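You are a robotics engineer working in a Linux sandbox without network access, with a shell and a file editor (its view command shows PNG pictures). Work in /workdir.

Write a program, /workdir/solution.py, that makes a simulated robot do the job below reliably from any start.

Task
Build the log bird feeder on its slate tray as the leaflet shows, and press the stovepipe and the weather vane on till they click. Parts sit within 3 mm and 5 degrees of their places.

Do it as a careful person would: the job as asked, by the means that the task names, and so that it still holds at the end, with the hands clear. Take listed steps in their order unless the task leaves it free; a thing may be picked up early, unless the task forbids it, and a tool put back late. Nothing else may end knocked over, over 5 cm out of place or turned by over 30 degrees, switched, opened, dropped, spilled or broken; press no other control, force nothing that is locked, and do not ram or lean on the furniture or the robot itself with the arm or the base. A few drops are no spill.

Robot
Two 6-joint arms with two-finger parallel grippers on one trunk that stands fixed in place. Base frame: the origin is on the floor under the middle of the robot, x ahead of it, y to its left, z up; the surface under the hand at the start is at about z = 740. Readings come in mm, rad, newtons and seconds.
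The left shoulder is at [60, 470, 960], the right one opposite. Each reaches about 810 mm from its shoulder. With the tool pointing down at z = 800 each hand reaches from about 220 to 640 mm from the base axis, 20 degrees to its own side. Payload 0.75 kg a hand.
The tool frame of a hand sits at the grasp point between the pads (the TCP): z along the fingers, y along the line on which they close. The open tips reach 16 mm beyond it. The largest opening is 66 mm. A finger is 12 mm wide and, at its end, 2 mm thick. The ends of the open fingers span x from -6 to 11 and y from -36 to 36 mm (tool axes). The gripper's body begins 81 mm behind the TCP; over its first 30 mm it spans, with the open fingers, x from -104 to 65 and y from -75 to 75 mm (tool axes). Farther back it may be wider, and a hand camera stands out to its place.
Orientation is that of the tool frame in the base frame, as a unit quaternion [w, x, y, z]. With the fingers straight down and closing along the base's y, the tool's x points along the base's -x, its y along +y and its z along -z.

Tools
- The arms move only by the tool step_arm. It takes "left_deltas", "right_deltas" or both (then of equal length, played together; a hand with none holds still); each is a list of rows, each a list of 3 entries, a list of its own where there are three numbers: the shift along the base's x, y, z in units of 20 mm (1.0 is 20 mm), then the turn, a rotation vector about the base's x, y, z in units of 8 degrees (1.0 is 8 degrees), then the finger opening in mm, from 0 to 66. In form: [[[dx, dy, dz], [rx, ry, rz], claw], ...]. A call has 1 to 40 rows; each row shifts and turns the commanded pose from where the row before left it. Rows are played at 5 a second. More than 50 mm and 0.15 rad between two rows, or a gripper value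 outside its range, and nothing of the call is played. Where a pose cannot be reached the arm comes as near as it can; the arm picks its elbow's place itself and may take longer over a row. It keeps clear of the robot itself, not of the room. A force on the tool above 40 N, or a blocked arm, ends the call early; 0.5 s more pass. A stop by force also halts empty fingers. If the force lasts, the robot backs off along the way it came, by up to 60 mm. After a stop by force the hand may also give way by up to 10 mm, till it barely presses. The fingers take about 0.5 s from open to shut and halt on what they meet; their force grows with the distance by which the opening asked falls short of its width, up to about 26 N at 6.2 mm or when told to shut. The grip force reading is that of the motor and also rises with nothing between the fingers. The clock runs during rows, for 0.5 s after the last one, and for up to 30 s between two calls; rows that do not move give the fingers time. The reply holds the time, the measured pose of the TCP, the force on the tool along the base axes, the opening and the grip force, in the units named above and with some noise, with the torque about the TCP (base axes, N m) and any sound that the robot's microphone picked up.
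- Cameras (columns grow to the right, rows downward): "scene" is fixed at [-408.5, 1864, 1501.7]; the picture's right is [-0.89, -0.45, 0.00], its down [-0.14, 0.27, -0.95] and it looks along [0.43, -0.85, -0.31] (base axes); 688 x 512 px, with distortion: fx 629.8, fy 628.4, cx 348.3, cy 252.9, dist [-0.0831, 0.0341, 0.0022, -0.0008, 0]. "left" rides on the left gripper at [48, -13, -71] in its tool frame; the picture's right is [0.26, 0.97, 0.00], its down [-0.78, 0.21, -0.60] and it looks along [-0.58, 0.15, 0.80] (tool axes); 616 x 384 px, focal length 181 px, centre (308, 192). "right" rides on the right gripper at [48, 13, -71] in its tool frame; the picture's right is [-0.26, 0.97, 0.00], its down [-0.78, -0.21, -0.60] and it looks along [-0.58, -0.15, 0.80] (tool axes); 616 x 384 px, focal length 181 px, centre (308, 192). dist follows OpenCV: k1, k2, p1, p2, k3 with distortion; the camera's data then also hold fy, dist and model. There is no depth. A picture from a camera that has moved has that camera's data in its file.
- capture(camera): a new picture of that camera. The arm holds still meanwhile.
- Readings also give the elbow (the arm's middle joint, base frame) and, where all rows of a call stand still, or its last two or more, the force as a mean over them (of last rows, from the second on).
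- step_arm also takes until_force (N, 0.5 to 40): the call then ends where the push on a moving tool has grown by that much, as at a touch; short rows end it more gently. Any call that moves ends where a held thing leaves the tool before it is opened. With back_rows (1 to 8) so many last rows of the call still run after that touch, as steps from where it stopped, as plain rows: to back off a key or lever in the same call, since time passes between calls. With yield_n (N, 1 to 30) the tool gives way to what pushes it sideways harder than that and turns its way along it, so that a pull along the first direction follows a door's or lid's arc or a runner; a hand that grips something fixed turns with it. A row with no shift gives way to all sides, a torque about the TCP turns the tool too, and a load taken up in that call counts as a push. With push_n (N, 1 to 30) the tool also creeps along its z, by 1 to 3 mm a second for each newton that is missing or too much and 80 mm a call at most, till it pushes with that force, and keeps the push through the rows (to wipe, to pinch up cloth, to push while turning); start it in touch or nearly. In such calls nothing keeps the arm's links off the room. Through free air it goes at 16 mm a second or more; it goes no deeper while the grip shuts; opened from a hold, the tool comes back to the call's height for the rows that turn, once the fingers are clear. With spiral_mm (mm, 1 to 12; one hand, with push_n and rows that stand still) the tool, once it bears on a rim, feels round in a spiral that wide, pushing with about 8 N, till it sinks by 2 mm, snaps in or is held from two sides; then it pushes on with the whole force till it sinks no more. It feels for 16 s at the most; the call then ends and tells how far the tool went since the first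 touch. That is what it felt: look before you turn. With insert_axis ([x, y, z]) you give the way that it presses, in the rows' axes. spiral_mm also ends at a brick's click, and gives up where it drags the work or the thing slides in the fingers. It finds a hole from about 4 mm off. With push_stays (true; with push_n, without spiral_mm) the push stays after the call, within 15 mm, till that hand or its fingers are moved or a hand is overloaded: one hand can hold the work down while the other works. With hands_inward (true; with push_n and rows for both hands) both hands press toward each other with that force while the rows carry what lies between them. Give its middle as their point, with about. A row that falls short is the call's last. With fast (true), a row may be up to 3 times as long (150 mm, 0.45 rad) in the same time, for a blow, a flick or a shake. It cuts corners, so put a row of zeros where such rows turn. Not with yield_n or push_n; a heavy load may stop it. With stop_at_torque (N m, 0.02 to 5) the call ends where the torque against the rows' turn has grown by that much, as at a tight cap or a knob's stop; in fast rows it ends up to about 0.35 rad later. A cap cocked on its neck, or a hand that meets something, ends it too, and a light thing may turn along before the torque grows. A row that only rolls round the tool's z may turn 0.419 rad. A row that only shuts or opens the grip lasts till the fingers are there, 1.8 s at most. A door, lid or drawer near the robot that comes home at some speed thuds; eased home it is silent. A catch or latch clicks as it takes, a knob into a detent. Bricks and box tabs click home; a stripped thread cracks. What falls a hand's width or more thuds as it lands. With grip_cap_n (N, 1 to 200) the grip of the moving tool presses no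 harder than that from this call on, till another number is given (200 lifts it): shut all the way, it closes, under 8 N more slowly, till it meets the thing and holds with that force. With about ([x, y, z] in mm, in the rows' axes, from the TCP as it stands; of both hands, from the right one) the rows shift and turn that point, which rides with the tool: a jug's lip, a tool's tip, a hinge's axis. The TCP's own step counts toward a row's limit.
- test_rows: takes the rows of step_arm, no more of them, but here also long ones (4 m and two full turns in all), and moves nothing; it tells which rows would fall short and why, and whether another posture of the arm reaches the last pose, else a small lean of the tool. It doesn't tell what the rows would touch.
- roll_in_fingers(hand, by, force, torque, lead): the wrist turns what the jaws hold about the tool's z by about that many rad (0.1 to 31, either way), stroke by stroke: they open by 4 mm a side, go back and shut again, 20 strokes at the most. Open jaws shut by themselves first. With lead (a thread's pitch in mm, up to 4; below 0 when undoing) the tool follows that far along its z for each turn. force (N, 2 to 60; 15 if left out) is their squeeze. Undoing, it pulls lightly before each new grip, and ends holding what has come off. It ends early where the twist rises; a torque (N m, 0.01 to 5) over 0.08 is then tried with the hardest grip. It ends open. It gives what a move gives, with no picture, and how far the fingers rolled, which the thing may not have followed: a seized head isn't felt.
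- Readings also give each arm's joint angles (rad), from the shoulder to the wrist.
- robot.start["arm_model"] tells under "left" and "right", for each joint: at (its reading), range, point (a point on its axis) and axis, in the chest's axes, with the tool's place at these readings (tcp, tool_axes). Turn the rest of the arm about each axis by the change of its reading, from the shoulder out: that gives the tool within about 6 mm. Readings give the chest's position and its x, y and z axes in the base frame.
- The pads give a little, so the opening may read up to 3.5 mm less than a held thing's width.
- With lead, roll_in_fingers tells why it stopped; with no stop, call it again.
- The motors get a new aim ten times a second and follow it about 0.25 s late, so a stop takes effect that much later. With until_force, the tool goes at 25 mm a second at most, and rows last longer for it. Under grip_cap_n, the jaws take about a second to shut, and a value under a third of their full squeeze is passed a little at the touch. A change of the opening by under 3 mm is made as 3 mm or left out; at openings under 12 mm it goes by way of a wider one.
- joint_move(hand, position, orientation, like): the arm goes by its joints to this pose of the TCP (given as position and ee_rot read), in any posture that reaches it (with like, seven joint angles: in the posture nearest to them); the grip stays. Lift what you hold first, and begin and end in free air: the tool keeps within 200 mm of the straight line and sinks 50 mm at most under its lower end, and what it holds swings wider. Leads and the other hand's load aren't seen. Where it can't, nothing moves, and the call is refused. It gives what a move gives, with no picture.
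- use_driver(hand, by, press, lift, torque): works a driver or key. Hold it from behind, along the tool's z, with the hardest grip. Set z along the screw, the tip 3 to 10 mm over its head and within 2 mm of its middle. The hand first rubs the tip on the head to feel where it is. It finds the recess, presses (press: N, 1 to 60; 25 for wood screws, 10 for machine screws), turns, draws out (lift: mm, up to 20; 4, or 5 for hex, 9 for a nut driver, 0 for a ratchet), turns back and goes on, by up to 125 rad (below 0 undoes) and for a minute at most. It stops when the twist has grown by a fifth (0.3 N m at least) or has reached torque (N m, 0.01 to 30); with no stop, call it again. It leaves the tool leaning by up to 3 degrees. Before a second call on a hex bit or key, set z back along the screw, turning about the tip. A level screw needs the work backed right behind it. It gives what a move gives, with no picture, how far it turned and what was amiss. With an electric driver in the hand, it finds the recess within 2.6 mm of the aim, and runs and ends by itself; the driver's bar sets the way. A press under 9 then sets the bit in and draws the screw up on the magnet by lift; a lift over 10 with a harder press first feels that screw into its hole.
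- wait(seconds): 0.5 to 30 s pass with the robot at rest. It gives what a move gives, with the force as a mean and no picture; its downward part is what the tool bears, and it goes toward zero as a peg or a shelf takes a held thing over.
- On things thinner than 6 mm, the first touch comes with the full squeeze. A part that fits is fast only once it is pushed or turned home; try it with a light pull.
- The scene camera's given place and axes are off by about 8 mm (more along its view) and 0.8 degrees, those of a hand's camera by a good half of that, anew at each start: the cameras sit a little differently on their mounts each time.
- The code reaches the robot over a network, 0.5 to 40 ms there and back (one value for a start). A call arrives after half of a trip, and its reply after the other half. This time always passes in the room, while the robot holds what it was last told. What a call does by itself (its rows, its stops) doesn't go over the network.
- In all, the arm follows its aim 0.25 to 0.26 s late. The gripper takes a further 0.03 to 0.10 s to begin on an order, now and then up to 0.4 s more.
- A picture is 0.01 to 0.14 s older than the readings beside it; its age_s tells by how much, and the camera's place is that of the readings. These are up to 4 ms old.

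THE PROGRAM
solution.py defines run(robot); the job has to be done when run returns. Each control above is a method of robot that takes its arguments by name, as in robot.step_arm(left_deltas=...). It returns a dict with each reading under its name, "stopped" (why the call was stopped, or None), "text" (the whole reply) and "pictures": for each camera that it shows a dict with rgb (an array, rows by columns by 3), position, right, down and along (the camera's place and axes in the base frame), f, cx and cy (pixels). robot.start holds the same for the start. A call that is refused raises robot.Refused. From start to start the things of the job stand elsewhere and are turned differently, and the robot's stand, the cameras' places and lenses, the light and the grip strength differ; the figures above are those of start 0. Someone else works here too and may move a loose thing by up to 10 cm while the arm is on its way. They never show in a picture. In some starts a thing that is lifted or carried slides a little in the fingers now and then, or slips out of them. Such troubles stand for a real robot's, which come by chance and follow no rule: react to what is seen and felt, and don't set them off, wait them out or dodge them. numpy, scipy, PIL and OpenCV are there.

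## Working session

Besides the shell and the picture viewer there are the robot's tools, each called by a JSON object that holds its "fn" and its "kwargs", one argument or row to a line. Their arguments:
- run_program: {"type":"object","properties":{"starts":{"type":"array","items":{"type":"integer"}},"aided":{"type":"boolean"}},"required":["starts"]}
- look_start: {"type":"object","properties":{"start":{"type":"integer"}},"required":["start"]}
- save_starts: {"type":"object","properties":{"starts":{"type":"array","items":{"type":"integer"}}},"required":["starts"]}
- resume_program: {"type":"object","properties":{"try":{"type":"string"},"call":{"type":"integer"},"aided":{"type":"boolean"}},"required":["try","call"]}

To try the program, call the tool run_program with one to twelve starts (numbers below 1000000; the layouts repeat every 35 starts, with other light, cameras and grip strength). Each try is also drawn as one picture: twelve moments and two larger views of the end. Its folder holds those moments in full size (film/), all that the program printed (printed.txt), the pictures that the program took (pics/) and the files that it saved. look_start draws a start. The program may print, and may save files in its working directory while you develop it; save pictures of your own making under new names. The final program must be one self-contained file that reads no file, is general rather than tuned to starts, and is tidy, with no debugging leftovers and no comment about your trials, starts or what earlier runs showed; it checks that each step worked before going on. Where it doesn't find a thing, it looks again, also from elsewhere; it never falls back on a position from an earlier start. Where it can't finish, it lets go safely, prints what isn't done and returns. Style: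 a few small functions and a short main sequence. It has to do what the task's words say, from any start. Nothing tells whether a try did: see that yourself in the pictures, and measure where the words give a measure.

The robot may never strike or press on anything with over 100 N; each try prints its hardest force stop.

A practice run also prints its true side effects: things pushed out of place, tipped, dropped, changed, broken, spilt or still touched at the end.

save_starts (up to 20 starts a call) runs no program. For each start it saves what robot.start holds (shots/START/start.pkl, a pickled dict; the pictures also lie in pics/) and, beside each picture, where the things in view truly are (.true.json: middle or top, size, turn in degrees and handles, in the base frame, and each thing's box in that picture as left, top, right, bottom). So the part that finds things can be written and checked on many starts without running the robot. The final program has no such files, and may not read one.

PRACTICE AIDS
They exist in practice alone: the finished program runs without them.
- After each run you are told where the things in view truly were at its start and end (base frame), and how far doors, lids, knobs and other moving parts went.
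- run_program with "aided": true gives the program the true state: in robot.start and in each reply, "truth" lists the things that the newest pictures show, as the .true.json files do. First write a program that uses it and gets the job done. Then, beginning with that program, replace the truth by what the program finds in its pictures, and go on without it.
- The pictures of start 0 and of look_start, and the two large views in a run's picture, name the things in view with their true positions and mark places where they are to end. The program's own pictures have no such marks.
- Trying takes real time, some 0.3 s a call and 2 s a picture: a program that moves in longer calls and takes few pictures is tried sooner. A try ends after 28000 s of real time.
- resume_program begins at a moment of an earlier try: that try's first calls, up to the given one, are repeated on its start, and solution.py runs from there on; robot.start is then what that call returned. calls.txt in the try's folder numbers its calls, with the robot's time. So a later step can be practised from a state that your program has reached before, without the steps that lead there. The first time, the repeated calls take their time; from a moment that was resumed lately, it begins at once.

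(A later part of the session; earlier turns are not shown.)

```bash
cd /workdir; cat dev/src/30_arm.py dev/src/40_setup.py dev/src/45_site.py
```

```text
# ---------------------------------------------------------------- the arms

SIGN = {'left': 1, 'right': -1}
UPPER_ARM, FOREARM, HAND, CRANK = 305.84, 300.0, 199.72, 0.19607
FINGER = [(16, -0.8, 9.2, 0.1, 1.6), (-20, -13.5, 16.5, 3.4, 17), (-43, -21, 25.5, 5.3, 29),
          (-53, -23, 29, 6, 30), (-65, -23, 27, 6, 30), (-81, -23, 21, 6, 25)]
BODY = [(both(28), both(76), -112, -74), ((-105, -35), both(42), -135, -81), ((40, 66), both(32), -111, -66)]
BALLS = np.array([(0, 45, -80, 55), (0, -45, -80, 55), (0, 30, -20, 43), (0, -30, -20, 43), (-85, 0, -105, 52),
                  (35, 0, -95, 52), (0, 0, -150, 62)])  # around the hand: middle and radius
TRUNK_FRONT, TRUNK_TOP = 160, 820
LIMITS = np.array([(-1.7, -0.9, 0.55, -2.9, 0.3, -2.9), (1.7, 1.2, 2.6, 2.9, 2.1, 2.9)])


def finger_solids(gap, first, last):
    """Both fingers between two of their sections, each given as z and its ranges in x and y."""
    points = np.vstack([box((x0, x1), (y0, y1), (z,)) for z, x0, x1, y0, y1 in FINGER[first:last + 1]])
    return [('finger', (points + (0, gap / 2, 0)) * (1, side, 1)) for side in (1, -1)]


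@cache
def hand_points(gap):
    """Points on the hand, and for each the margin that it needs."""
    depths, *ranges = np.transpose(FINGER)
    groups = [(lattice(both(25), both(30), (-235, -160), 40), 3)]
    for z, side in product((16, 10, 3, -4, -12, -20, -31, -43, -55, -68), (1, -1)):
        x0, x1, y0, y1 = (np.interp(-z, -depths, column) for column in ranges)
        margin = (z < -10) + (z < -40)
        groups.append((lattice((x0, x1), (y0 + gap / 2, y1 + gap / 2), (z, z), 8 + 7 * margin) * (1, side, 1), margin))
    for x, y, back, front in BODY:
        groups += [(lattice(x, y, (front, front), 15), 2), (lattice(x, y, (back, back), 40), 3)]
    return np.vstack([points for points, _ in groups]), np.concatenate([[margin] * len(points) for points, margin in groups])


class Relief:
    """The heights of things over the table, to keep the hands clear of them."""

    def __init__(self, things):
        self.levels = np.full((len(UPWARD), len(GRID[0]), len(GRID[1])), TABLE, np.float32)
        self.levels[:, GRID[0] < TRUNK_FRONT + 30] = TRUNK_TOP - 10
        for window, heights in (thing.stamp for thing in things):
            np.maximum(self.levels[window], heights, out=self.levels[window])
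        self.levels += np.float32(UPWARD)[:, None, None]

    def dip(self, frames, points, margins):
        """How deep points that ride on each of the frames reach into the relief."""
        frames = frames[..., :3, :].astype(np.float32)
        x, y, z = np.moveaxis(frames[..., :3] @ np.float32(points.T) + frames[..., 3:], -2, 0)
        rows, columns = (((c - float(axis[0] - 1)) / 2).astype(int).clip(0, len(axis) - 1) for axis, c in zip(GRID, (x, y)))
        return (self.levels[np.minimum(margins, len(UPWARD) - 1), rows, columns] - z).max(axis=-1)


def nominal_mount(side):
    k = -SIGN[side]
    axes = [[-0.2562 * k, 0.9666, 0], [-0.776, -0.2055 * k, -0.5964], [-0.5765, -0.153 * k, 0.8027]]
    return pose((48.1, 12.8 * k, -71), Rotation.from_matrix(np.transpose(axes)).as_matrix())


def camera_pose(picture):
    axes = np.transpose([picture['right'], picture['down'], picture['along']])
    return pose(picture['position'], Rotation.from_matrix(axes).as_matrix())


def shoulder(side):
    return np.array([60.0, 470 * SIGN[side], 960])


def forward(side, q):
    upper = turn(Z * q[0]) @ turn(Y * (q[1] + CRANK))
    fore = turn(Z * q[0]) @ turn(Y * (q[1] + q[2]))
    hand = fore @ turn(Z * q[3]) @ turn(Y * q[4]) @ turn(Z * q[5])
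    return pose(shoulder(side) + UPPER_ARM * upper[:, 2] + FOREARM * fore[:, 2] + HAND * hand[:, 2], hand)


def inverse(side, tools):
    """The joint angles for one or many tool poses; the arm is stretched where they are too far."""
    x, y, z = np.moveaxis(tools[..., :3, 3] - HAND * tools[..., :3, 2] - shoulder(side), -1, 0)
    bend = np.arccos(((x * x + y * y + z * z - UPPER_ARM ** 2 - FOREARM ** 2) / (2 * UPPER_ARM * FOREARM)).clip(-1, 1))
    waist = np.arctan2(y, x)
    lift = np.arctan2(np.hypot(x, y), z) - np.arctan2(FOREARM * np.sin(bend), UPPER_ARM + FOREARM * np.cos(bend))
    fore = Rotation.from_euler('ZY', np.stack([waist, lift + bend], axis=-1).reshape(-1, 2)).as_matrix()
    wrist = fore.reshape(*waist.shape, 3, 3).swapaxes(-1, -2) @ tools[..., :3, :3]
    return np.stack([waist, lift - CRANK, bend + CRANK, np.arctan2(wrist[..., 1, 2], wrist[..., 0, 2]),
                     np.arccos(wrist[..., 2, 2].clip(-1, 1)), np.arctan2(wrist[..., 2, 1], -wrist[..., 2, 0])], axis=-1)


def friction(q):
    """How far each joint sags from its command, and the half width of its dead band."""
    load = 7.2 * np.sin(q[1] + CRANK) + 4.0 * np.sin(q[1] + q[2])
    return np.array([0, 3.2 * load, 5, 0, 1, 0]) / 1000, np.array([3, 10 + 1.5 * load, 5.5, 2.5, 3, 3.5]) / 1000


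class Setback(Exception):
    """A step went wrong; the job goes on from what is seen next."""


class Failure(Exception):
    """The job cannot go on."""


class Arm:
    """One arm with its camera. Its poses are true ones: those of the readings plus the joints' offsets."""

    def __init__(self, robot, side):
        self.robot, self.side = robot, side
        self.offsets, self.mount, self.opening, self.white = np.zeros(6), nominal_mount(side), 66.0, None
        self.note(robot.start)
        self.aim, self.slack, self.astray, self.parked, self.load = self.read, np.zeros(6), True, False, None

    def note(self, reply):
        self.reply, self.gap = reply, reply[self.side + '_finger_gap']
        rotation = Rotation.from_quat(np.roll(reply[self.side + '_ee_rot'], -1)).as_matrix()
        self.read = inverse(self.side, pose(reply[self.side + '_position'], rotation))

    @property
    def tool(self):
        return forward(self.side, self.read + self.offsets)

    def joints(self, tools):
        """The readings at which the tool truly has these poses."""
        return inverse(self.side, tools) - self.offsets

    @property
    def held(self):
        return self.load.at(self.tool @ self.load.frame)

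    def bringing(self, frames):
        """The tool poses that bring the load to these frames."""
        return frames @ inv(self.load.frame)

    def strain(self, tools):
        """0 where the joints are far from their limits and the hand from the trunk, 1 at a limit, infinite beyond."""
        q = self.joints(tools)
        x, _, z = np.moveaxis(tools[..., :3, :3] @ BALLS[:, :3].T + tools[..., :3, 3:], -2, 0)
        clear = np.hypot((x - TRUNK_FRONT).clip(0), (z - TRUNK_TOP).clip(0)) - BALLS[:, 3]
        wrist = norm(tools[..., :2, 3] - HAND * tools[..., :2, 2], axis=-1)
        room = np.min([np.minimum(q - LIMITS[0], LIMITS[1] - q).min(axis=-1) / 0.3, clear.min(axis=-1) / 20, wrist / 30 - 5], axis=0)
        return np.where(room < 0, np.inf, (1 - room).clip(0) ** 2)

    def viewpoint(self, target, distance, roll=0, lean=0, swerve=0):
        """A tool pose from which the camera sees a point, leaning outward no more than the reach needs."""
        bearing = np.degrees(np.arctan2(*(target - shoulder(self.side))[1::-1])) + swerve
        for lean in range(lean, 65, 4):
            rotation = spin(Z, bearing) @ spin(Y, -lean) @ DOWNWARD @ spin(Z, roll)
            tool = pose(target - rotation @ (self.mount[:3, 3] + distance * np.array([-0.2, 0, 0.98])), rotation)
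            if self.strain(tool) < 1:
                return tool
        return None

    def play(self, aims, opening=None, rests=1, **options):
        """Send joint aims as rows."""
        self.opening = self.opening if opening is None else opening
        aims = [self.aim, *aims]
        aims += aims[-1:] * rests
        rows = []
        for start, end in zip(aims, aims[1:]):
            first, last = forward(self.side, start), forward(self.side, end)
            count = int(max(norm(last[:3, 3] - first[:3, 3]) / 40, norm(turn_vector(last[:3, :3] @ first[:3, :3].T)) / 0.13)) + 1
            poses = [forward(self.side, q) for q in np.linspace(start, end, count + 1)]
            rows += [[((b[:3, 3] - a[:3, 3]) / 20).tolist(), (np.degrees(turn_vector(b[:3, :3] @ a[:3, :3].T)) / 8).tolist(),
                      float(self.opening)] for a, b in zip(poses, poses[1:])]
        for first in range(0, len(rows), 40):
            self.note(self.robot.step_arm(**{self.side + '_deltas': rows[first:first + 40]}, **options))
            if self.reply['stopped'] or any('out of reach' in key for key in self.reply):
                self.aim, self.astray = self.read - friction(self.read)[0], True
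                raise Setback(self.reply['stopped'] or 'a pose was out of reach')
        self.aim = aims[-1]

    def follow(self, path, **options):
        """Take the joints along a path of readings, leading each by its sag and its dead band."""
        aims, last = [], self.read.copy()
        for q in path:
            moving = abs(q - last) > 0.0015
            self.slack[moving], last[moving] = np.sign(q - last)[moving], q[moving]
            sag, band = friction(q)
            aims.append(q - sag + self.slack * band)
        self.play(aims, **options)

    def resync(self):
        """Make the robot's commanded pose known again; for use in free air."""
        self.aim, self.astray = self.read - friction(self.read)[0], False
        tool = forward(self.side, self.aim)
        self.note(self.robot.joint_move(hand=self.side, position=tool[:3, 3].tolist(),
                                        orientation=np.roll(Rotation.from_matrix(tool[:3, :3]).as_quat(), 1).tolist()))

    def swing(self, goal, relief, **options):
        """Move nearly straight in joint space, rising as far as it takes to pass over everything."""
        if self.astray:
            self.resync()
        start, end, self.parked = self.read, self.joints(goal), False
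        count = int(max(norm(goal[:3, 3] - self.tool[:3, 3]) / 25, abs(end - start).max() / 0.12)) + 2
        tools = np.array([forward(self.side, q + self.offsets) for q in np.linspace(start, end, count)])
        points, margins = hand_points(round(self.gap))
        lift = relief.dip(tools, points, margins + 3)
        if self.load:
            lift = np.maximum(lift, relief.dip(tools @ self.load.frame, self.load.shape.filling, 4))
        lift = maximum_filter1d(lift.clip(0), 3)
        tools[:, 2, 3] += np.minimum(np.maximum.accumulate(lift), np.maximum.accumulate(lift[::-1])[::-1])
        wrist = tools[:, :3, 3] - HAND * tools[:, :3, 2] - shoulder(self.side)
        excess = 1 - np.sqrt(597 ** 2 - wrist[:, 2:] ** 2) / norm(wrist[:, :2], axis=1, keepdims=True)
        tools[:, :2, 3] -= wrist[:, :2] * excess.clip(0)
        self.glide(*tools, goal, step=30, rests=2, **options)

    def glide(self, *goals, step=12, **options):
        """Move the tool in straight lines, by about step millimetres a row."""
        poses = [self.tool]
        for goal in goals:
            poses += list(between(poses[-1], goal, step))
        self.follow(self.joints(np.array(poses[1:])), **options)

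    def settle(self, goal, tolerance=(1.2, 1.2, 2.0)):
        """Work off what the joints' friction has left of the way to a pose."""
        lead = np.zeros(3)
        for _ in range(3):
            error = goal[:3, 3] - self.tool[:3, 3]
            dbg('      settle', error)
            if np.all(abs(error) < tolerance):
                break
            lead += 0.5 * error
            self.follow([self.joints(shifted(goal, lead))])

    def grip(self, opening, **options):
        self.play([], opening, rests=4, **options)

    def look(self):
        picture = self.robot.capture(camera=self.side)['pictures'][self.side]
        self.read = inverse(self.side, camera_pose(picture) @ inv(nominal_mount(self.side)))
        fingers = Shape(finger_solids(self.gap, 0, 1) + finger_solids(self.gap, 1, 5))
        return View(picture, self.tool @ self.mount, self.white, [(fingers, inv(self.mount))])

    def park(self, relief):
        if not self.parked:
            self.swing(pose((300, 440 * SIGN[self.side], 1020), DOWNWARD), relief)
            self.parked = True

    def find_mount(self, picture):
        """Find where the camera sits on the hand from the outline of the fingertips."""
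        tips, roots = ([(Shape(finger_solids(self.gap, *span)), np.eye(4))] for span in ((0, 1), (1, 5)))
        best = 0.0
        for along in (0, -10, 10, 20):
            camera = nominal_mount(self.side) @ pose((0, 0, along))
            motion, found = align(View(picture, camera, self.white), tips, roots, camera,
                                  (5, 5, 10, 0.15, 0.15, 0.3), (30, 16, 8, 4, 2), spacing=2)
            if found > best:
                best, self.mount = found, inv(motion) @ camera
        return best > 0.6
# ---------------------------------------------------------------- getting to know the arms

def table_colour(picture):
    """The colour that the table has in this camera's pictures."""
    view = View(picture, camera_pose(picture), None)
    pixels = np.stack(np.meshgrid(np.arange(0, 616, 3), np.arange(0, 135, 3)), axis=-1)
    x, y, _ = np.moveaxis(view.on_level(pixels, TABLE), -1, 0)
    colours = view.colours(pixels)[(x > 290) & (x < 600) & (abs(y) < 450)]
    warmth = np.log(colours[:, 0] + 4) - np.log(colours[:, 2] + 4)
    return np.median(colours[(abs(warmth - 0.28) < 0.2) & (colours[:, 1] > np.percentile(colours[:, 1], 40))], axis=0)


def spot_tray(view, expected):
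    """The tray's frame in the picture of a camera whose pose is only roughly known, or None."""
    def starts():
        yield from expected
        for share, (_, tray) in product((0, 0.1, -0.1), guesses(view, 'tray', 0, [], view.camera[:3, 3], 450)[:4]):
            yield shifted(tray.frame, share * (view.camera - tray.frame)[:3, 3])
    best, result = 0.6, None
    for frame in starts():
        for reaches in ((20, 12, 8), (8, 4, 2, 2)):
            motion, found = align(view, [(SHAPES['tray'], frame)], [], frame, (10, 10, 25, 3, 3, 5), reaches)
            frame = motion @ frame
        if found > best:
            best, result = found, frame
        if best > 0.72:
            break
    return result


def fit_arms(sightings, mounts, tray):
    """Set the joints' offsets and the cameras' turn so that all sightings of the tray agree; gives its frame."""
    tips = pose((4, 0, 16))

    def apply(x):
        for (arm, mount), angles in zip(mounts.items(), np.radians(x[3:]).reshape(-1, 9)):
            arm.offsets, arm.mount = angles[:6], tips @ pose(rotation=turn(angles[6:])) @ inv(tips) @ mount
        return pose((x[0], x[1], resting('tray')[2, 3]), spin(Z, x[2]))

    def errors(x):
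        frame = apply(x)
        return np.concatenate([x[3:] / np.tile([2] * 6 + [0.45] * 3, len(mounts))] + [
            misfit(forward(arm.side, read + arm.offsets) @ arm.mount @ seen, frame) / (1, 1, 1.5, 0.4, 0.4, 0.3)
            for arm, read, seen in sightings])
    start = np.concatenate([tray[:2, 3], [heading(tray)], np.zeros(9 * len(mounts))])
    x = least_squares(errors, least_squares(errors, start).x, loss='soft_l1', f_scale=2).x
    return apply(x)


def calibrate(arms):
    """Show the tray to both hands from several sides; gives its frame."""
    sightings, mounts, tray = [], {arm: arm.mount for arm in arms}, None
    arms[1].park(Relief([]))
    for arm in arms:
        rough = [(np.array([460, y * SIGN[arm.side], TABLE]), 360, roll) for roll in (0, 70) for y in (30, 200, -140)]
        close = [(270, 0, 0, 0), (250, 100, 25, -25), (290, -100, 0, 0), (250, -50, 35, 25), (300, 150, 10, 0), (240, 45, 0, 20)]
        while close:
            known = any(other is arm for other, _, _ in sightings)
            if not known and not rough:
                raise Failure('the tray was not found')
            goal = arm.viewpoint(tray[:3, 3], *close.pop(0)) if known else arm.viewpoint(*rough.pop(0))
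            if goal is not None:
                arm.swing(goal, Relief([]))
                view = arm.look()
                seen = spot_tray(view, [] if tray is None else [tray])
                if seen is not None:
                    sightings.append((arm, arm.read, inv(view.camera) @ seen))
                    tray = fit_arms(sightings, mounts, seen if tray is None else tray)
        arm.park(Relief([]))
    dbg('calibrated', len(sightings), tray[:3, 3], heading(tray), [np.degrees(arm.offsets) for arm in arms])
    return tray
# ---------------------------------------------------------------- keeping track of the table

class Site:
    """What is known of the table: the tray with what is built on it, and the things that lie around."""

    def __init__(self, arms, tray):
        self.arms, self.built, self.loose = arms, [Thing('tray', tray)], []
        self.lost, self.doubted = [], []

    @property
    def tray(self):
        return self.built[0]

    def besides(self, *things):
        return [thing for thing in self.built + self.loose if thing not in things]

    def feeder(self, tray):
        """The tray and what is built on it, as they stand when the tray has this frame."""
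        return [thing.at(tray @ inv(self.tray.frame) @ thing.frame) for thing in self.built]

    def sight(self, view, tray, point, others):
        """The tray's frame as a camera sees it around a point on it, or None; the map follows it."""
        motion, found = align(view, self.feeder(tray), [*self.loose, *others], tray @ pose(point),
                              (3, 3, 3, 0.5, 0.5, 0.7), (12, 8, 4, 2, 2))
        dbg('    sight %.2f' % found, diff(motion @ tray @ pose(point), tray @ pose(point)))
        show('sight %.2f' % found, view, self.feeder(motion @ tray), [*self.loose, *others])
        if found < 0.35:
            return None
        tray = motion @ tray
        level = pose((*tray[:2, 3], self.tray.frame[2, 3]), spin(Z, heading(tray)))
        if abs(misfit(level, self.tray.frame)).max() > 1.5:
            self.built = self.feeder(level)
        return tray

    def missing(self):
        return KIT - Counter(thing.name for thing in self.built + self.loose)

    def go(self, arm, goal, **options):
        """Swing one arm to a pose, with the other one out of its way."""
        relief = Relief(self.besides())
        for other in self.arms:
            if other is not arm:
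                other.park(relief)
        arm.swing(goal, relief, **options)

    def lose(self, thing):
        dbg('    lost', thing.name, thing.heart)
        self.loose = [other for other in self.loose if other is not thing]
        self.lost.append(thing)
        self.doubted.append(thing.heart)

    def refresh(self, view, *skipped):
        """Follow up the loose things that a picture should show and does not."""
        for thing in [thing for thing in self.loose if thing not in skipped and thing.name != 'leaflet']:
            if norm(thing.heart - view.camera[:3, 3]) < 330:
                suits, share = agreement(view, thing, self.besides(thing))
                if share > 0.7 and suits < 0.3:
                    dbg('    refresh', thing.name, thing.heart, suits, share)
                    self.refind(view, thing)

    def refind(self, view, thing):
        """Look for a loose thing around its last place; gives it as found, or None."""
        for quality, seen in find([view], thing.name, self.besides(thing), centre=thing.heart, reach=130):
            dbg('    refound', thing.name, seen.heart, quality)
            if quality > 0.5:
                self.loose[self.loose.index(thing)] = seen
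                return seen
        return self.lose(thing)

    def views(self, targets, distance):
        """Pictures of points on the table, each given with a roll of the hand and taken by the nearer arm."""
        points, margins = hand_points(66)
        for arm in sorted(self.arms, key=lambda arm: arm.parked):
            for (x, y), roll in targets:
                goal = arm.viewpoint(np.array([x, y, TABLE]), distance, roll * SIGN[arm.side]) if y * SIGN[arm.side] >= 0 else None
                if goal is not None and Relief(self.besides()).dip(goal, points, margins + 2) < 0:
                    self.go(arm, goal, opening=66)
                    yield arm.look()

    def rounds(self):
        """Sets of pictures: first around where things were lost, then of the whole table."""
        for thing, (distance, roll) in product(self.lost, ((250, 0), (330, 80))):
            yield list(self.views([(thing.heart[:2], roll)], distance))
        middle = self.tray.frame[1, 3]
        spots = [(300, 370, 0), (310, 130, 0), (480, 400, -40), (650, 390, 0), (620, 150, 0), (510, 250, 60)]
        for distance, twist in ((270, 0), (310, 70), (230, -70)):
            targets = [((x, middle + sign * y), roll + twist) for sign in (1, -1) for x, y, roll in spots]
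            yield list(self.views(targets + [((310, middle), twist - 40), ((650, middle), twist + 40)], distance))

    def search(self, names):
        """Look round till all things of these kinds are known, or all views are tried."""
        rounds = self.rounds()
        while any(name in names for name in self.missing()) and (views := next(rounds, None)) is not None:
            for view in views:
                self.refresh(view)
            for name, count in self.missing().items():
                fits = [(quality * 0.7 ** sum(norm(seen.heart - point) < 25 for point in self.doubted), seen)
                        for quality, seen in find(views, name, self.besides(), count + 1)]
                dbg('   search', name, len(views), [(round(quality, 2), seen.heart[:2].round().tolist()) for quality, seen in fits])
                self.loose += [seen for _, seen in sorted(fits, key=lambda pair: -pair[0])[:count]]
        self.lost = []
```

```bash
cd /workdir; cat dev/src/50_plan.py dev/src/60_handle.py
```

```text
# ---------------------------------------------------------------- choosing grasps and routes

WIDTH = {'perch': 12, 'long log': 23.6, 'short log': 23.6, 'red gable': 11.8, 'green gable': 11.8, 'roof': 24, 'pipe': 18,
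         'vane': 16}
PITCHES = 0, 12, -12, 22, -22, 30, -30, 37, -37, 43, -43, 49, -49
HOVER, HANDOVER = 22, 4.0


def opening_for(name):
    return round(WIDTH[name] + 12)


def pinch(point, yaw, roll, pitch, beyond):
    """The tool pose that pinches a point of a part, with the fingertips somewhat beyond it."""
    rotation = spin(Z, yaw) @ spin(X, roll) @ spin(Y, pitch) @ DOWNWARD
    return pose(point - rotation @ (4, 0, 16 - beyond), rotation)


@cache
def grasps(name):
    """The tool poses in a part's frame that hold it, and how much each is to be avoided."""
    if name == 'pipe':
        options = [(pinch((0, 0, 11), yaw, 0, pitch, 6), (abs(pitch) - 50) / 20)
                   for yaw, pitch in product((0, 180), (52, -52, 60, -60, 70, -70))]
    elif name == 'vane':
        options = [(pinch((0, 0, 10.5), yaw + skew, 0, pitch, 5), abs(skew) / 40 + (pitch / 45) ** 2)
                   for yaw, skew in product((0, 90, 180, 270), (0, 16, -16))
                   for pitch in ((52, -52, 60, -60) if yaw % 180 else PITCHES)]
    else:
        height, beyond = {'perch': (-2, 2), 'roof': (-10, 3)}.get(name, (42, 10) if 'gable' in name else (-3, 4))
        spans, skews, rolls = (0, 10, -10), (0,), (0, 10, -10)
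        if name in ('long log', 'short log', 'perch'):
            spans, skews, rolls = spans + (20, -20, 50, -50), (0, 15, -15, 28, -28), (0, 12, -12, 24, -24, 36, -36)
        elif name != 'roof':
            skews = 0, 15, -15
        options = [(pinch((s, 0, height + abs(roll) / 10), yaw + skew, roll, pitch, beyond),
                    abs(s) / 12 + abs(skew) / 5 + abs(roll) / 6 + (pitch / 45) ** 2)
                   for s, yaw, skew, roll, pitch in product(spans, (0, 180), skews, rolls, PITCHES)]
    return tuple(np.array(column) for column in zip(*sorted(options, key=lambda option: option[1])))


def likenesses(name, place):
    """The poses in which a part looks the same as in its place."""
    yaws = range(0, 360, 15) if name == 'pipe' else (0, 180) if name in REVERSIBLE else (0,)
    rolls = (0, 12, -12, 24, -24, 36, -36) if name == 'perch' else (0,)
    return np.array([place @ pose(rotation=spin(Z, yaw) @ spin(X, roll)) for yaw, roll in product(yaws, rolls)])


def standoff(tools):
    """Where the hand stops for a last look before it takes a part."""
    return raised(tools @ pose((0, 0, -45)), 15)


def effort(arm, relief, name, tools, approaches, allowed=2.0):
    """How awkward it is to bring the hand to each pose from its approach; infinite where it cannot be done."""
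    cost = 3 * np.maximum(arm.strain(tools), arm.strain(approaches))
    possible, (points, margins) = np.isfinite(cost), hand_points(opening_for(name))
    tight, wide = (relief.dip(tools[possible], points, margins + more).clip(0) for more in (0, 1))
    tight = np.maximum(tight, relief.dip(approaches[possible], points, margins))
    cost[possible] += np.where(tight > allowed, np.inf, 0.15 * tight + 0.05 * wide.clip(0, 25))
    return cost


class Route:
    """The ways of getting a kind of part into its place, at once or by way of free spots on the table."""

    def __init__(self, site, name, place, slide):
        self.site, self.name, self.slide, self.relief = site, name, slide, Relief(site.besides())
        self.places = likenesses(name, place)
        self.allowed = 16 if 'log' in name and slide > 40 else 2
        self.grasps, self.costs = grasps(name)

    def placing(self, arm, held):
        """The effort of placing, for each likeness of the place and each of these grasps."""
        tools = self.site.tray.frame @ self.places[:, None] @ held
        return effort(arm, self.relief, self.name, tools, raised(tools, self.slide + HOVER), self.allowed)

    def taking(self, arm, relief, frames, held):
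        tools = frames[..., None, :, :] @ held
        return effort(arm, relief, self.name, tools, standoff(tools))

    @cached_property
    def finish(self):
        """For each arm and grasp, the cost of placing with it; crooked grasps will not do."""
        result, square = {}, self.costs < 4
        for arm in self.site.arms:
            result[arm] = np.full(len(self.costs), np.inf)
            result[arm][square] = self.placing(arm, self.grasps[square]).min(axis=0) + self.costs[square]
        return result

    @cached_property
    def spots(self):
        """Free places on the table where the part could be set down."""
        random, middle = np.random.default_rng(len(self.site.built)), self.site.tray.frame[1, 3]
        rests = [resting(self.name, way) for way in range(3 if self.name == 'vane' else 1)]
        spots = np.array([pose((x, middle + y, 0), spin(Z, yaw)) @ rests[int(way)] for x, y, yaw, way in
                          random.uniform((270, -400, 0, 0), (650, 400, 360, len(rests)), (2500, 4))])
        footprints = spots[:, :2, :3] @ SHAPES[self.name].filling.T + spots[:, :2, 3:]
        flattened = spots * [[1], [1], [0], [1]] + pose((0, 0, TABLE + UPWARD[-1] + 1), np.zeros((3, 3))) * [[1], [1], [1], [0]]
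        free = (self.relief.dip(flattened, SHAPES[self.name].filling, 4) < 0) & (footprints[:, 0].min(axis=1) > 250)
        return spots[free][:400]

    @cached_property
    def onward(self):
        """For each spot, the cost of getting the part from there into its place."""
        tables, cost = {}, np.full(len(self.spots), np.inf)
        for arm, finish in self.finish.items():
            chosen = np.union1d(np.argsort(finish + self.costs)[:24], np.arange(min(24, len(finish))))
            tables[arm] = chosen, self.taking(arm, self.relief, self.spots, self.grasps[chosen])
        for _ in range(3):
            for arm, (chosen, table) in tables.items():
                rest = np.minimum(self.finish[arm][chosen], (table + cost[:, None]).min(axis=0) + HANDOVER)
                cost = np.minimum(cost, (table + self.costs[chosen] + rest).min(axis=1))
        return cost

    def staging(self, arm, held):
        """The cost of going on by way of each spot, for each of these grasps."""
        return self.taking(arm, self.relief, self.spots, held) + self.onward.clip(0, 100)[:, None] + HANDOVER

    def start(self, parts, direct=True, ignored=()):
        """The best first move with one of the parts, as (part, arm, grasp), or None."""
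        picks = {}
        for part in parts:
            relief = Relief(self.site.besides(part, *ignored))
            picks.update({(part, arm): self.taking(arm, relief, part.frame, self.grasps) + self.costs for arm in self.site.arms})
        totals = {key: costs + (self.finish[key[1]] if direct else np.inf) for key, costs in picks.items()}
        if min(total.min() for total in totals.values()) > HANDOVER + 3:
            for key in sorted(picks, key=lambda key: picks[key].min())[:4]:
                chosen = np.argsort(picks[key])[:24]
                staged = picks[key][chosen] + self.staging(key[1], self.grasps[chosen]).min(axis=0)
                totals[key][chosen] = np.minimum(totals[key][chosen], staged)
        best = min(totals, key=lambda key: totals[key].min())
        dbg('  start', self.name, best[0].heart, best[1].side, 'cost %.1f' % totals[best].min(), 'grasp %.1f' % self.costs[totals[best].argmin()], 'direct' if np.isclose(totals[best].min(), (picks[best] + self.finish[best[1]])[totals[best].argmin()]) else 'staged')
        return (*best, self.grasps[totals[best].argmin()]) if totals[best].min() < 100 else None

    def place(self, arm):
        """The pose on the tray in which the held part can go into its place, or None."""
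        costs = self.placing(arm, inv(arm.load.frame)[None])[:, 0]
        return self.places[costs.argmin()] if np.isfinite(costs.min()) else None

    def spot(self, arm, apart):
        """The best spot to set the held part down on, perhaps well apart from the other things, or None."""
        costs = self.staging(arm, inv(arm.load.frame)[None])[:, 0]
        if apart:
            hearts = np.array([thing.heart for thing in self.site.besides()])
            costs += 0.2 * (160 - norm(self.spots[:, None, :2, 3] - hearts[:, :2], axis=2).min(axis=1)).clip(0)
        return self.spots[costs.argmin()] if np.isfinite(costs.min()) else None


def route_for(site, name):
    """The route of the next part of a kind."""
    places = [step for step in leaflet_steps() if step[0] == name]
    return Route(site, *places[sum(thing.name == name for thing in site.built)])


def first_move(site, name):
    """How to take a part of a kind, or else a thing that lies in its way, as (part, arm, grasp)."""
    route, parts = route_for(site, name), [thing for thing in site.loose if thing.name == name]
    if move := route.start(parts):
        return move
    others = [thing for thing in site.loose if thing.name not in (name, 'leaflet')]
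    if move := route.start(parts, ignored=others):
        tool = move[0].frame @ move[2]
        tools, (points, margins) = np.array([tool, standoff(tool)]), hand_points(opening_for(name))
        for other in sorted(others, key=lambda other: -Relief([other]).dip(tools, points, margins).max())[:3]:
            if move := route_for(site, other.name).start([other], direct=False):
                return move
    site.lose(parts[0])
    raise Setback(f'no {name} can be reached')
# ---------------------------------------------------------------- taking and setting down

def squarings(held):
    """The poses in the hand that the flat pads can turn a part to."""
    for normal in np.vstack([held[:3, 1:3].T, -held[:3, 1:3].T]):
        if normal[1] > 0.6:
            squared = pose(rotation=turn(unit(np.cross(normal, Y)) * np.arccos(min(normal[1], 1)))) @ held
            yield shifted(squared, -Y * squared[1, 3])


def locate_load(site, arm, view, guesses=()):
    """Measure how the part sits in the fingers."""
    spread = (1, 1, 0.1, 1, 0.1, 1) if arm.load.name == 'perch' else (3, 2, 3, 4, 6, 4)
    fits = [fit(view, arm.load.at(arm.tool @ frame), site.besides(), spread, (12, 8, 4, 2, 2), arm.tool)
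            for frame in [*guesses, arm.load.frame]]
    quality, seen = max(fits, key=lambda pair: pair[0])
    dbg('    load', [round(q, 2) for q, _ in fits], misfit(inv(arm.tool) @ seen.frame @ inv(arm.load.frame), np.eye(4)))
    show('load %.2f' % quality, view, [seen], site.besides())
    if quality < 0.25:
        raise Setback(f'the {seen.name} is not seen in the hand')
    arm.load = seen.at(inv(arm.tool) @ seen.frame)


def take(site, part, arm, grasp):
    """Have a close look at a part, pinch it and lift it."""
    site.go(arm, standoff(part.frame @ grasp), opening=opening_for(part.name))
    view = arm.look()
    site.refresh(view, part)
    quality, seen = fit(view, part, site.besides(part))
    dbg('    look %.2f' % quality, misfit(seen.frame, part.frame))
    show('pick %.2f' % quality, view, [seen], site.besides(part))
    if quality < 0.45:
        site.refind(view, part)
        raise Setback(f'the {part.name} is not where it was')
    site.loose[site.loose.index(part)] = seen
    tool = seen.frame @ grasp
    if abs(misfit(seen.frame, part.frame)).max() > 12 or np.isinf(arm.strain(tool)):
        raise Setback(f'the {part.name} has moved')
    arm.glide(tool @ pose((0, 0, -25)), tool, step=8, rests=2)
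    arm.settle(tool, (1.5, 1.5, 1.5))
    arm.grip(0)
    dbg('    gap', arm.gap, misfit(arm.tool, tool))
    if not -4 < arm.gap - WIDTH[part.name] < 8:
        raise Setback(f'the fingers missed the {part.name}')
    site.loose.remove(seen)
    arm.load = seen.at(inv(arm.tool) @ seen.frame)
    arm.glide(raised(arm.tool, 40), step=10, rests=2)
    locate_load(site, arm, arm.look(), squarings(arm.load.frame))


def let_go(arm):
    """Open the fingers and draw the hand up; gives the part as it was left."""
    part, arm.load = arm.held, None
    arm.grip(opening_for(part.name))
    arm.glide(raised(arm.tool, 20), raised(arm.tool @ pose((0, 0, -20)), 35), step=8, rests=2)
    return part


def set_down(site, arm, spot):
    """Put the held part on a free spot of the table."""
    site.go(arm, arm.bringing(raised(spot, 40)))
    locate_load(site, arm, arm.look())
    tool = arm.bringing(spot)
    arm.glide(raised(tool, 15), raised(tool, -1), step=5, rests=2)
    arm.settle(raised(tool, -1), (9, 9, 2))
    part = let_go(arm)
    site.loose.append(part.at(shifted(spot, (part.frame - spot)[:3, 3] * (1, 1, 0))))


# ---------------------------------------------------------------- building

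def survey(site, arm, tray, place):
    """Measure the load and the tray in one picture; gives the tray's frame, or None."""
    view = arm.look()
    locate_load(site, arm, view)
    return site.sight(view, tray, place[:3, 3], [arm.held])


def thread(arm, rim):
    """Slide the held part about on the pins' tips, wider and wider, till it sinks onto them."""
    lead = np.array([0, 0, -6.0])
    arm.glide(arm.bringing(shifted(rim, lead)), step=3)
    for count in range(28):
        error = (arm.held.frame - rim)[:3, 3]
        dbg('      thread', count, lead, error)
        if error[2] < -4.5:
            return
        radius = np.clip(0.25 * (count - 2), 0, 4)
        lead[:2] -= 0.7 * (error[:2] - radius * np.array([np.cos(count), np.sin(count)]))
        lead = np.append(lead[:2].clip(-12, 12), max(lead[2] - 1.5, -12))
        arm.follow([arm.joints(arm.bringing(shifted(rim, lead)))])
    raise Setback(f'the {arm.load.name} did not go on')


def lower(arm, seat):
    """Take the held part down its pins."""
    while (height := arm.held.frame[2, 3] - seat[2, 3]) > 2.5:
        arm.glide(arm.bringing(raised(seat, max(height - 25, -3))), step=5)
        dbg('      lower', diff(arm.held.frame, seat))
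        if arm.held.frame[2, 3] - seat[2, 3] > height - 1:
            break


def cradle(arm, seat):
    """Dip one end of the held perch into its cradle, slide it against the stop there, and lower the other end."""
    def way(end):
        return arm.bringing(np.array([pose(seat[:3, 3] + (end * shift, 0, height), spin(Y, end * tilt) @ seat[:3, :3])
                                      for shift, height, tilt in ((-4, 26, 9), (-4, 13, 9), (4, 12, 9), (3, -3, 0))]))
    above, *path = min(way(1), way(-1), key=lambda tools: arm.strain(tools).max())
    arm.glide(above, path[0], step=4, rests=2)
    arm.settle(path[0], (2, 2, 2))
    for start, end in zip(path, path[1:]):
        arm.follow(arm.joints(between(start, end, 2.5)), rests=2)
        dbg('      cradle', diff(arm.held.frame, seat))


def insert(site, arm, route, place):
    """Bring the held part over its place and down into it."""
    aside = 120 * SIGN[arm.side] * (route.name == 'roof')
    site.go(arm, arm.bringing(site.tray.frame @ shifted(place, (0, aside, route.slide + HOVER))))
    if (tray := survey(site, arm, site.tray.frame, place)) is None:
        raise Setback('the feeder is not where it was')
    if route.name == 'perch':
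        return cradle(arm, tray @ place)
    rim = raised(place, route.slide)
    if aside:
        site.go(arm, arm.bringing(tray @ raised(rim, HOVER)))
    arm.glide(arm.bringing(tray @ raised(rim, 7)), step=5, rests=2)
    tray = next(frame for frame in (survey(site, arm, tray, place), tray) if frame is not None)
    thread(arm, tray @ rim)
    tray = next(frame for frame in (survey(site, arm, tray, place), tray) if frame is not None)
    dbg('    threaded', misfit(arm.held.frame, tray @ rim))
    points, margins = hand_points(opening_for(route.name))
    drop = np.clip(route.relief.dip(arm.bringing(site.tray.frame @ place), points, margins), 0, route.allowed)
    lower(arm, tray @ raised(place, drop))


def inspect(site, arm, part, place):
    """Check from aslant that a part sits in its place rather than above it, and count it as built."""
    site.loose.append(part)
    site.go(arm, arm.viewpoint(moved(site.tray.frame, place[:3, 3]), 220, lean=20), opening=66)
    view = arm.look()
    site.loose.remove(part)
    tray = site.sight(view, site.tray.frame, place[:3, 3], [part])
    if tray is None:
        raise Failure('the feeder is out of sight')
    others = site.feeder(tray) + site.loose
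    frames = [tray @ place @ pose((0, 0, z), spin(Y, tilt)) for z, tilt in ((0, 0), (4.2, 4.2), (4.2, -4.2), (8.5, 0))]
    seated, *wrong = [fit(view, part.at(frame), others, (0.2, 0.2, 0.03, 0.02, 0.02, 0.1), (3, 2, 2)) for frame in frames]
    wrong.append(fit(view, part, others, (3, 3, 4, 3, 3, 3)))
    quality, part = max(wrong, key=lambda pair: pair[0])
    dbg('    inspect', [q for q, _ in [seated, *wrong]], misfit(seated[1].frame, frames[0]), misfit(wrong[-1][1].frame, frames[0]))
    show('inspect %.2f' % seated[0], view, [seated[1]], others)
    if seated[0] > max(0.4, 0.85 * quality):
        return site.built.append(part.at(site.tray.frame @ inv(tray) @ seated[1].frame))
    (site.loose if quality > 0.35 else site.lost).append(part)
    raise Setback(f'the {part.name} does not sit in its place')


def recover(site):
    """After a setback, get the hands free and empty."""
    for arm in (arm for arm in site.arms if not arm.parked):
        if arm.load and arm.gap < WIDTH[arm.load.name] - 5:
            site.lost.append(arm.held)
            arm.load = None
        if not arm.load:
            arm.grip(max(arm.opening, min(arm.gap + 12, 66), 30))
        arm.glide(raised(arm.tool @ pose((0, 0, -10 * (not arm.load))), 25), step=8)


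def install(site, name):
    """Fetch a part and build it in, by way of the table where one grasp will not do."""
    for _ in range(20):
        try:
            arm = next((arm for arm in site.arms if arm.load), None)
            if arm is None:
                site.search({thing.name for thing in site.lost} | ({name} - {thing.name for thing in site.loose}))
                if not any(thing.name == name for thing in site.loose):
                    raise Failure(f'no {name} was found')
                part, arm, grasp = first_move(site, name)
                take(site, part, arm, grasp)
                insertions = 0
            route = route_for(site, arm.load.name)
            if route.name == name and insertions < 2 and (place := route.place(arm)) is not None:
                insertions += 1
                insert(site, arm, route, place)
                return inspect(site, arm, let_go(arm), place)
            if (spot := route.spot(arm, apart=route.name != name)) is None:
                raise Failure(f'there is nowhere to put the {route.name}')
            dbg('  stage', spot[:3, 3], heading(spot))
            set_down(site, arm, spot)
        except Setback as setback:
            dbg('  SETBACK', setback)
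            recover(site)
    raise Failure(f'the {name} would not go into its place')


def get_ready(robot):
    """Calibrate the arms, and find the tray and the parts."""
    arms = [Arm(robot, side) for side in SIGN]
    for arm in arms:
        picture = robot.start['pictures'][arm.side]
        arm.white = table_colour(picture)
        arm.find_mount(picture)
    site = Site(arms, calibrate(arms))
    site.search(KIT)
    return site
```

```bash
cd /workdir; cat dev/dev.py dev/ed.py dev/lg.sh dev/sh.py dev/t_find.py; ls dev
```

```text
import pickle,sys,glob,time,builtins,os
for _f in sorted(glob.glob('/workdir/dev/src/*.py')): exec(compile(open(_f).read(),_f,'exec'))
np.set_printoptions(precision=2,suppress=True,linewidth=220)
LOG=[]
COUNT=[0];SHOWN=[0]
def _s(x):
    if isinstance(x,np.ndarray): return '['+' '.join('%.1f'%v for v in x.ravel())+']'
    if isinstance(x,(float,np.floating)): return '%.2f'%x
    if isinstance(x,(list,tuple)): return '('+' '.join(map(_s,x))+')'
    return str(x)
def dbg(*a):
    with open('dbg.txt','a') as f: builtins.print(*map(_s,a),file=f)
def show(text,view,things,others=()):
    if not os.path.exists('dbg.txt') or os.getcwd()=='/workdir': return
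    os.makedirs('shown',exist_ok=True);SHOWN[0]+=1;tag=f'{COUNT[0]:04d}_{text.split()[0]}'
    cv2.imwrite(f'shown/{tag}.jpg',draw(view,things,others,s=1.25,roi=(48,0,568,330),text=f'{COUNT[0]} {things[-1].name if things else ""} {text}'))
    pickle.dump(dict(pic=view.picture_file,camera=view.camera,white=view.white,hand=view.hand_args,things=[(t.name,t.frame) for t in things],others=[(t.name,t.frame) for t in others]),open(f'shown/{tag}.pkl','wb'))
class Counting:
    def __init__(s,robot): s.r=robot;s.start=robot.start;s.Refused=robot.Refused
    def __getattr__(s,k):
        f=getattr(s.r,k)
        def g(**kw):
            COUNT[0]+=1;r=f(**kw)
            odd=[f'{k}={v}' for k,v in r.items() if not k.startswith(('left_','right_','chest')) and k not in('time','text','pictures','truth','taken') and 'joints allow' not in k and v is not None]
            if odd: dbg('      [%d]'%COUNT[0],' '.join(odd)[:300])
            if k=='capture':
                p=r['pictures'][kw['camera']];os.makedirs('raw',exist_ok=True);s.last=os.path.abspath(f'raw/{COUNT[0]:04d}.pkl');pickle.dump(p,open(s.last,'wb'))
            return r
        return g
_look=Arm.look
def _look2(self):
    v=_look(self);v.picture_file=self.robot.last;v.hand_args=(self.gap,self.mount)
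    pickle.dump(dict(pic=v.picture_file,camera=v.camera,white=v.white,hand=v.hand_args,side=self.side,read=self.read,things=[],others=[]),open(v.picture_file[:-4]+'v.pkl','wb'));return v
Arm.look=_look2
def load_shown(path):
    D=pickle.load(open(path,'rb'));gap,mount=D['hand']
    v=View(pickle.load(open(D['pic'],'rb')),D['camera'],D['white'],[(Shape(finger_solids(gap,0,1)+finger_solids(gap,1,5)),inv(mount))])
    return v,[Thing(*t) for t in D['things']],[Thing(*t) for t in D['others']]
def save_state(site,k):
    T=lambda L:[(t.name,t.frame) for t in L]
    pickle.dump(dict(call=COUNT[0],k=k,arms=[{a:b for a,b in vars(A).items() if a not in('robot','reply','load')} for A in site.arms],site={a:T(b) if a in('built','loose','lost') else b for a,b in vars(site).items() if a!='arms'}),open(f'state{k:02d}.pkl','wb'))
def load_state(robot,path):
    D=pickle.load(open(path,'rb'));COUNT[0]=D['call'];arms=[]
    for d in D['arms']:
        A=Arm.__new__(Arm);vars(A).update(d);A.robot=robot;A.load=None;arms.append(A)
    site=Site(arms,np.eye(4))
    for a,b in D['site'].items(): setattr(site,a,[Thing(*t) for t in b] if a in('built','loose','lost') else b)
    return site,D['k']
def dev_run(robot,state=None,upto=19):
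    robot=Counting(robot);t0=time.time();c0=time.process_time()
    site,k0=load_state(robot,state) if state else (get_ready(robot),0)
    try:
        for k,step in list(enumerate(leaflet_steps()))[k0:upto]:
            save_state(site,k);dbg('STEP',k,step[0],'call',COUNT[0],'t',round(time.time()-t0),'cpu',round(time.process_time()-c0))
            install(site,step[0])
        save_state(site,upto);dbg('END call',COUNT[0],'t',round(time.time()-t0),'cpu',round(time.process_time()-c0))
        for A in site.arms: A.park(Relief(site.besides()))
    except Failure as e: dbg('FAILURE',e);print('FAILURE',e)
def draw(view,things,others=(),s=2,roi=(108,0,508,260),gain=1.5,text=''):
    im=cv2.resize(np.clip(view.rgb[...,::-1]*gain,0,255).astype(np.uint8),None,fx=s,fy=s,interpolation=cv2.INTER_CUBIC)
    if things:
      points,normals,inner,outer,weight,*_=visible_edges(view,things,others,3.0)
      px=view.pixels(points)
      if len(px):
        off,st=edge_strengths(view,px,normals,inner,outer,2)
        good=((st>0.12)&(abs(off)<1.2)).any(1)
        for p,g in zip(px,good): cv2.circle(im,tuple(((p+.5)*s*16-8).astype(int)),14,(0,255,0) if g else (255,0,255),-1,cv2.LINE_AA,4)
    im=np.ascontiguousarray(im[int(roi[1]*s):int(roi[3]*s),int(roi[0]*s):int(roi[2]*s)][::-1,::-1]);cv2.putText(im,text,(5,18),0,.55,(0,255,255),1,cv2.LINE_AA);return im
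def sheet(ims,cols,path='/tmp/a.png'):
    ims=list(ims)
    while len(ims)%cols: ims.append(ims[0]*0)
    cv2.imwrite(path,np.vstack([np.hstack(ims[i:i+cols]) for i in range(0,len(ims),cols)]))
def white_of(p):
    v=View(p,camera_pose(p),None);px=np.stack(np.meshgrid(np.arange(0,616,3),np.arange(0,135,3)),-1)
    P=v.on_level(px,740);m=(P[...,0]>290)&(P[...,0]<600)&(abs(P[...,1])<450)
    c=v.colours(px)[m];ch=np.log(c[:,0]+4)-np.log(c[:,2]+4)
    k=(abs(ch-0.28)<0.2)&(c[:,1]>np.percentile(c[:,1],40))
    return np.median(c[k],0)
def diff(a,b):
    "a relative to b, world axes"
    return np.r_[a[:3,3]-b[:3,3],np.degrees(turn_vector(a[:3,:3]@b[:3,:3].T))]
def rel(a,b):
    d=inv(b)@a;return np.r_[d[:3,3],np.degrees(turn_vector(d[:3,:3]))]
def truth_things(T):
    return [(t['name'].replace('birch ',''),pose(t['centre'][:2]+[746 if 'perch' in t['name'] else 752],spin(Z,t['yaw']))) for t in T if 'roof' not in t['name']]
def all_truth(s):
    import json;T={}
    for f in glob.glob(f'/workdir/shots/{s%35}/pics/*.true.json'):
        for t in json.load(open(f))['things']: T[t['name'],tuple(t['centre'])]=t
    return truth_things(T.values())
def load_views(run,survey=True):
    D=pickle.load(open(f'/workdir/runs/{run}/log.pkl','rb'));V=[]
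    for l in D['log']:
        if survey is not None and bool(l.get('survey'))!=survey: continue
        off,mount,white=D['arms'][l['side']]
        fingers=Shape(finger_solids(l['gap'],0,1)+finger_solids(l['gap'],1,5))
        V.append(View(l['pic'],forward(l['side'],l['read']+off)@mount,white,[(fingers,inv(mount))]))
    return V,D['tray']
def survey_views(run):
    "the 14 survey views of a full run, and the tray"
    if os.path.exists(f'/workdir/runs/{run}/log.pkl'): return load_views(run)
    D=pickle.load(open(f'/workdir/runs/{run}/state00.pkl','rb'))
    fs=[f for f in sorted(glob.glob(f'/workdir/runs/{run}/raw/*v.pkl')) if int(f[-9:-5])<=D['call']]
    V=[load_shown(f)[0] for f in fs];return [v for v,f in zip(V,fs) if int(f[-9:-5])>35],D['site']['built'][0][1]
import os
os.chdir('/workdir/dev/src')
def sub(f,a,b,n=1):
    s=open(f).read(); assert a in s,(f,a); open(f,'w').write(s.replace(a,b) if n==0 else s.replace(a,b,n))
def cut(f,a,b,new):
    s=open(f).read(); i=s.index(a); j=s.index(b,i) if b else len(s); open(f,'w').write(s[:i]+new+s[j:])
#!/bin/bash
# lg.sh run [from-step] [lines]
sed -n "/^STEP ${2:-0} /,\$p" /workdir/runs/$1/dbg.txt | grep -v "settle\|thread [0-9]\|lower\|^    load\|^    sight" | cut -c1-130 | head -${3:-40}
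import sys,glob,cv2,numpy as np
run=glob.glob(f'/workdir/runs/{sys.argv[1]}')[0]
fs=[f for p in sys.argv[2:] for f in sorted(glob.glob(f'{run}/shown/*{p}*.jpg'))]
ims=[cv2.imread(f) for f in fs];c=2 if len(ims)<=6 else 3
if c==3: ims=[cv2.resize(i,None,fx=.8,fy=.8,interpolation=cv2.INTER_AREA) for i in ims]
while len(ims)%c: ims.append(ims[0]*0)
cv2.imwrite('/tmp/a.png',np.vstack([np.hstack(ims[i:i+c]) for i in range(0,len(ims),c)]))
import sys; sys.path.insert(0,'/workdir/dev')
from dev import *
from multiprocessing import Pool
def one(run):
    V,tray=survey_views(run);known=[Thing('tray',tray)];s=int(run.split('start')[1]);T=all_truth(s);t0=time.time();out=[]
    for name,n in KIT.items():
        R=find(V,name,known,n+1);known+=[t for q,t in R[:n]]
        for k,(q,t) in enumerate(R):
            d=min([norm(G[:2,3]-t.frame[:2,3]) for nn,G in T if nn==name]+[99])
            if 'log' in name and k<4: continue
            out.append((name[:4]+':' if k==(4 if 'log' in name else 0) else '|' if k==n else '')+f"{q*100:.0f}"+('' if d<12 else f"<{d:.0f}>" if d<25 else f"@{t.heart[0]:.0f},{t.heart[1]:.0f}" if name in('perch','pipe') else '?' if name in ('long log','short log') else ''))
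    pickle.dump([(t.name,t.frame) for t in known],open(f'/workdir/dev/layout{s%35}.pkl','wb'))
    return f"{run[4:]} {round(time.time()-t0)}s "+' '.join(out)
if __name__=='__main__':
    with Pool(2) as p: print('\n'.join(p.map(one,sys.argv[1:])))
__pycache__
body.py
cal2.py
cal3.py
cal_parts.py
cal_tray.py
calib.py
col.py
crop.py
dev.py
ed.py
err1.pkl
err1.py
err2.py
fin1.py
fin2.py
fin3.py
fin_med.pkl
fing.py
fric.py
grid.py
layout0.pkl
layout10.pkl
layout13.pkl
layout15.pkl
layout16.pkl
layout2.pkl
layout21.pkl
layout3.pkl
layout30.pkl
layout7.pkl
lg.sh
lib0.py
maps.py
sh.py
show.py
src
t_find.py
tvr.py
z.py
```

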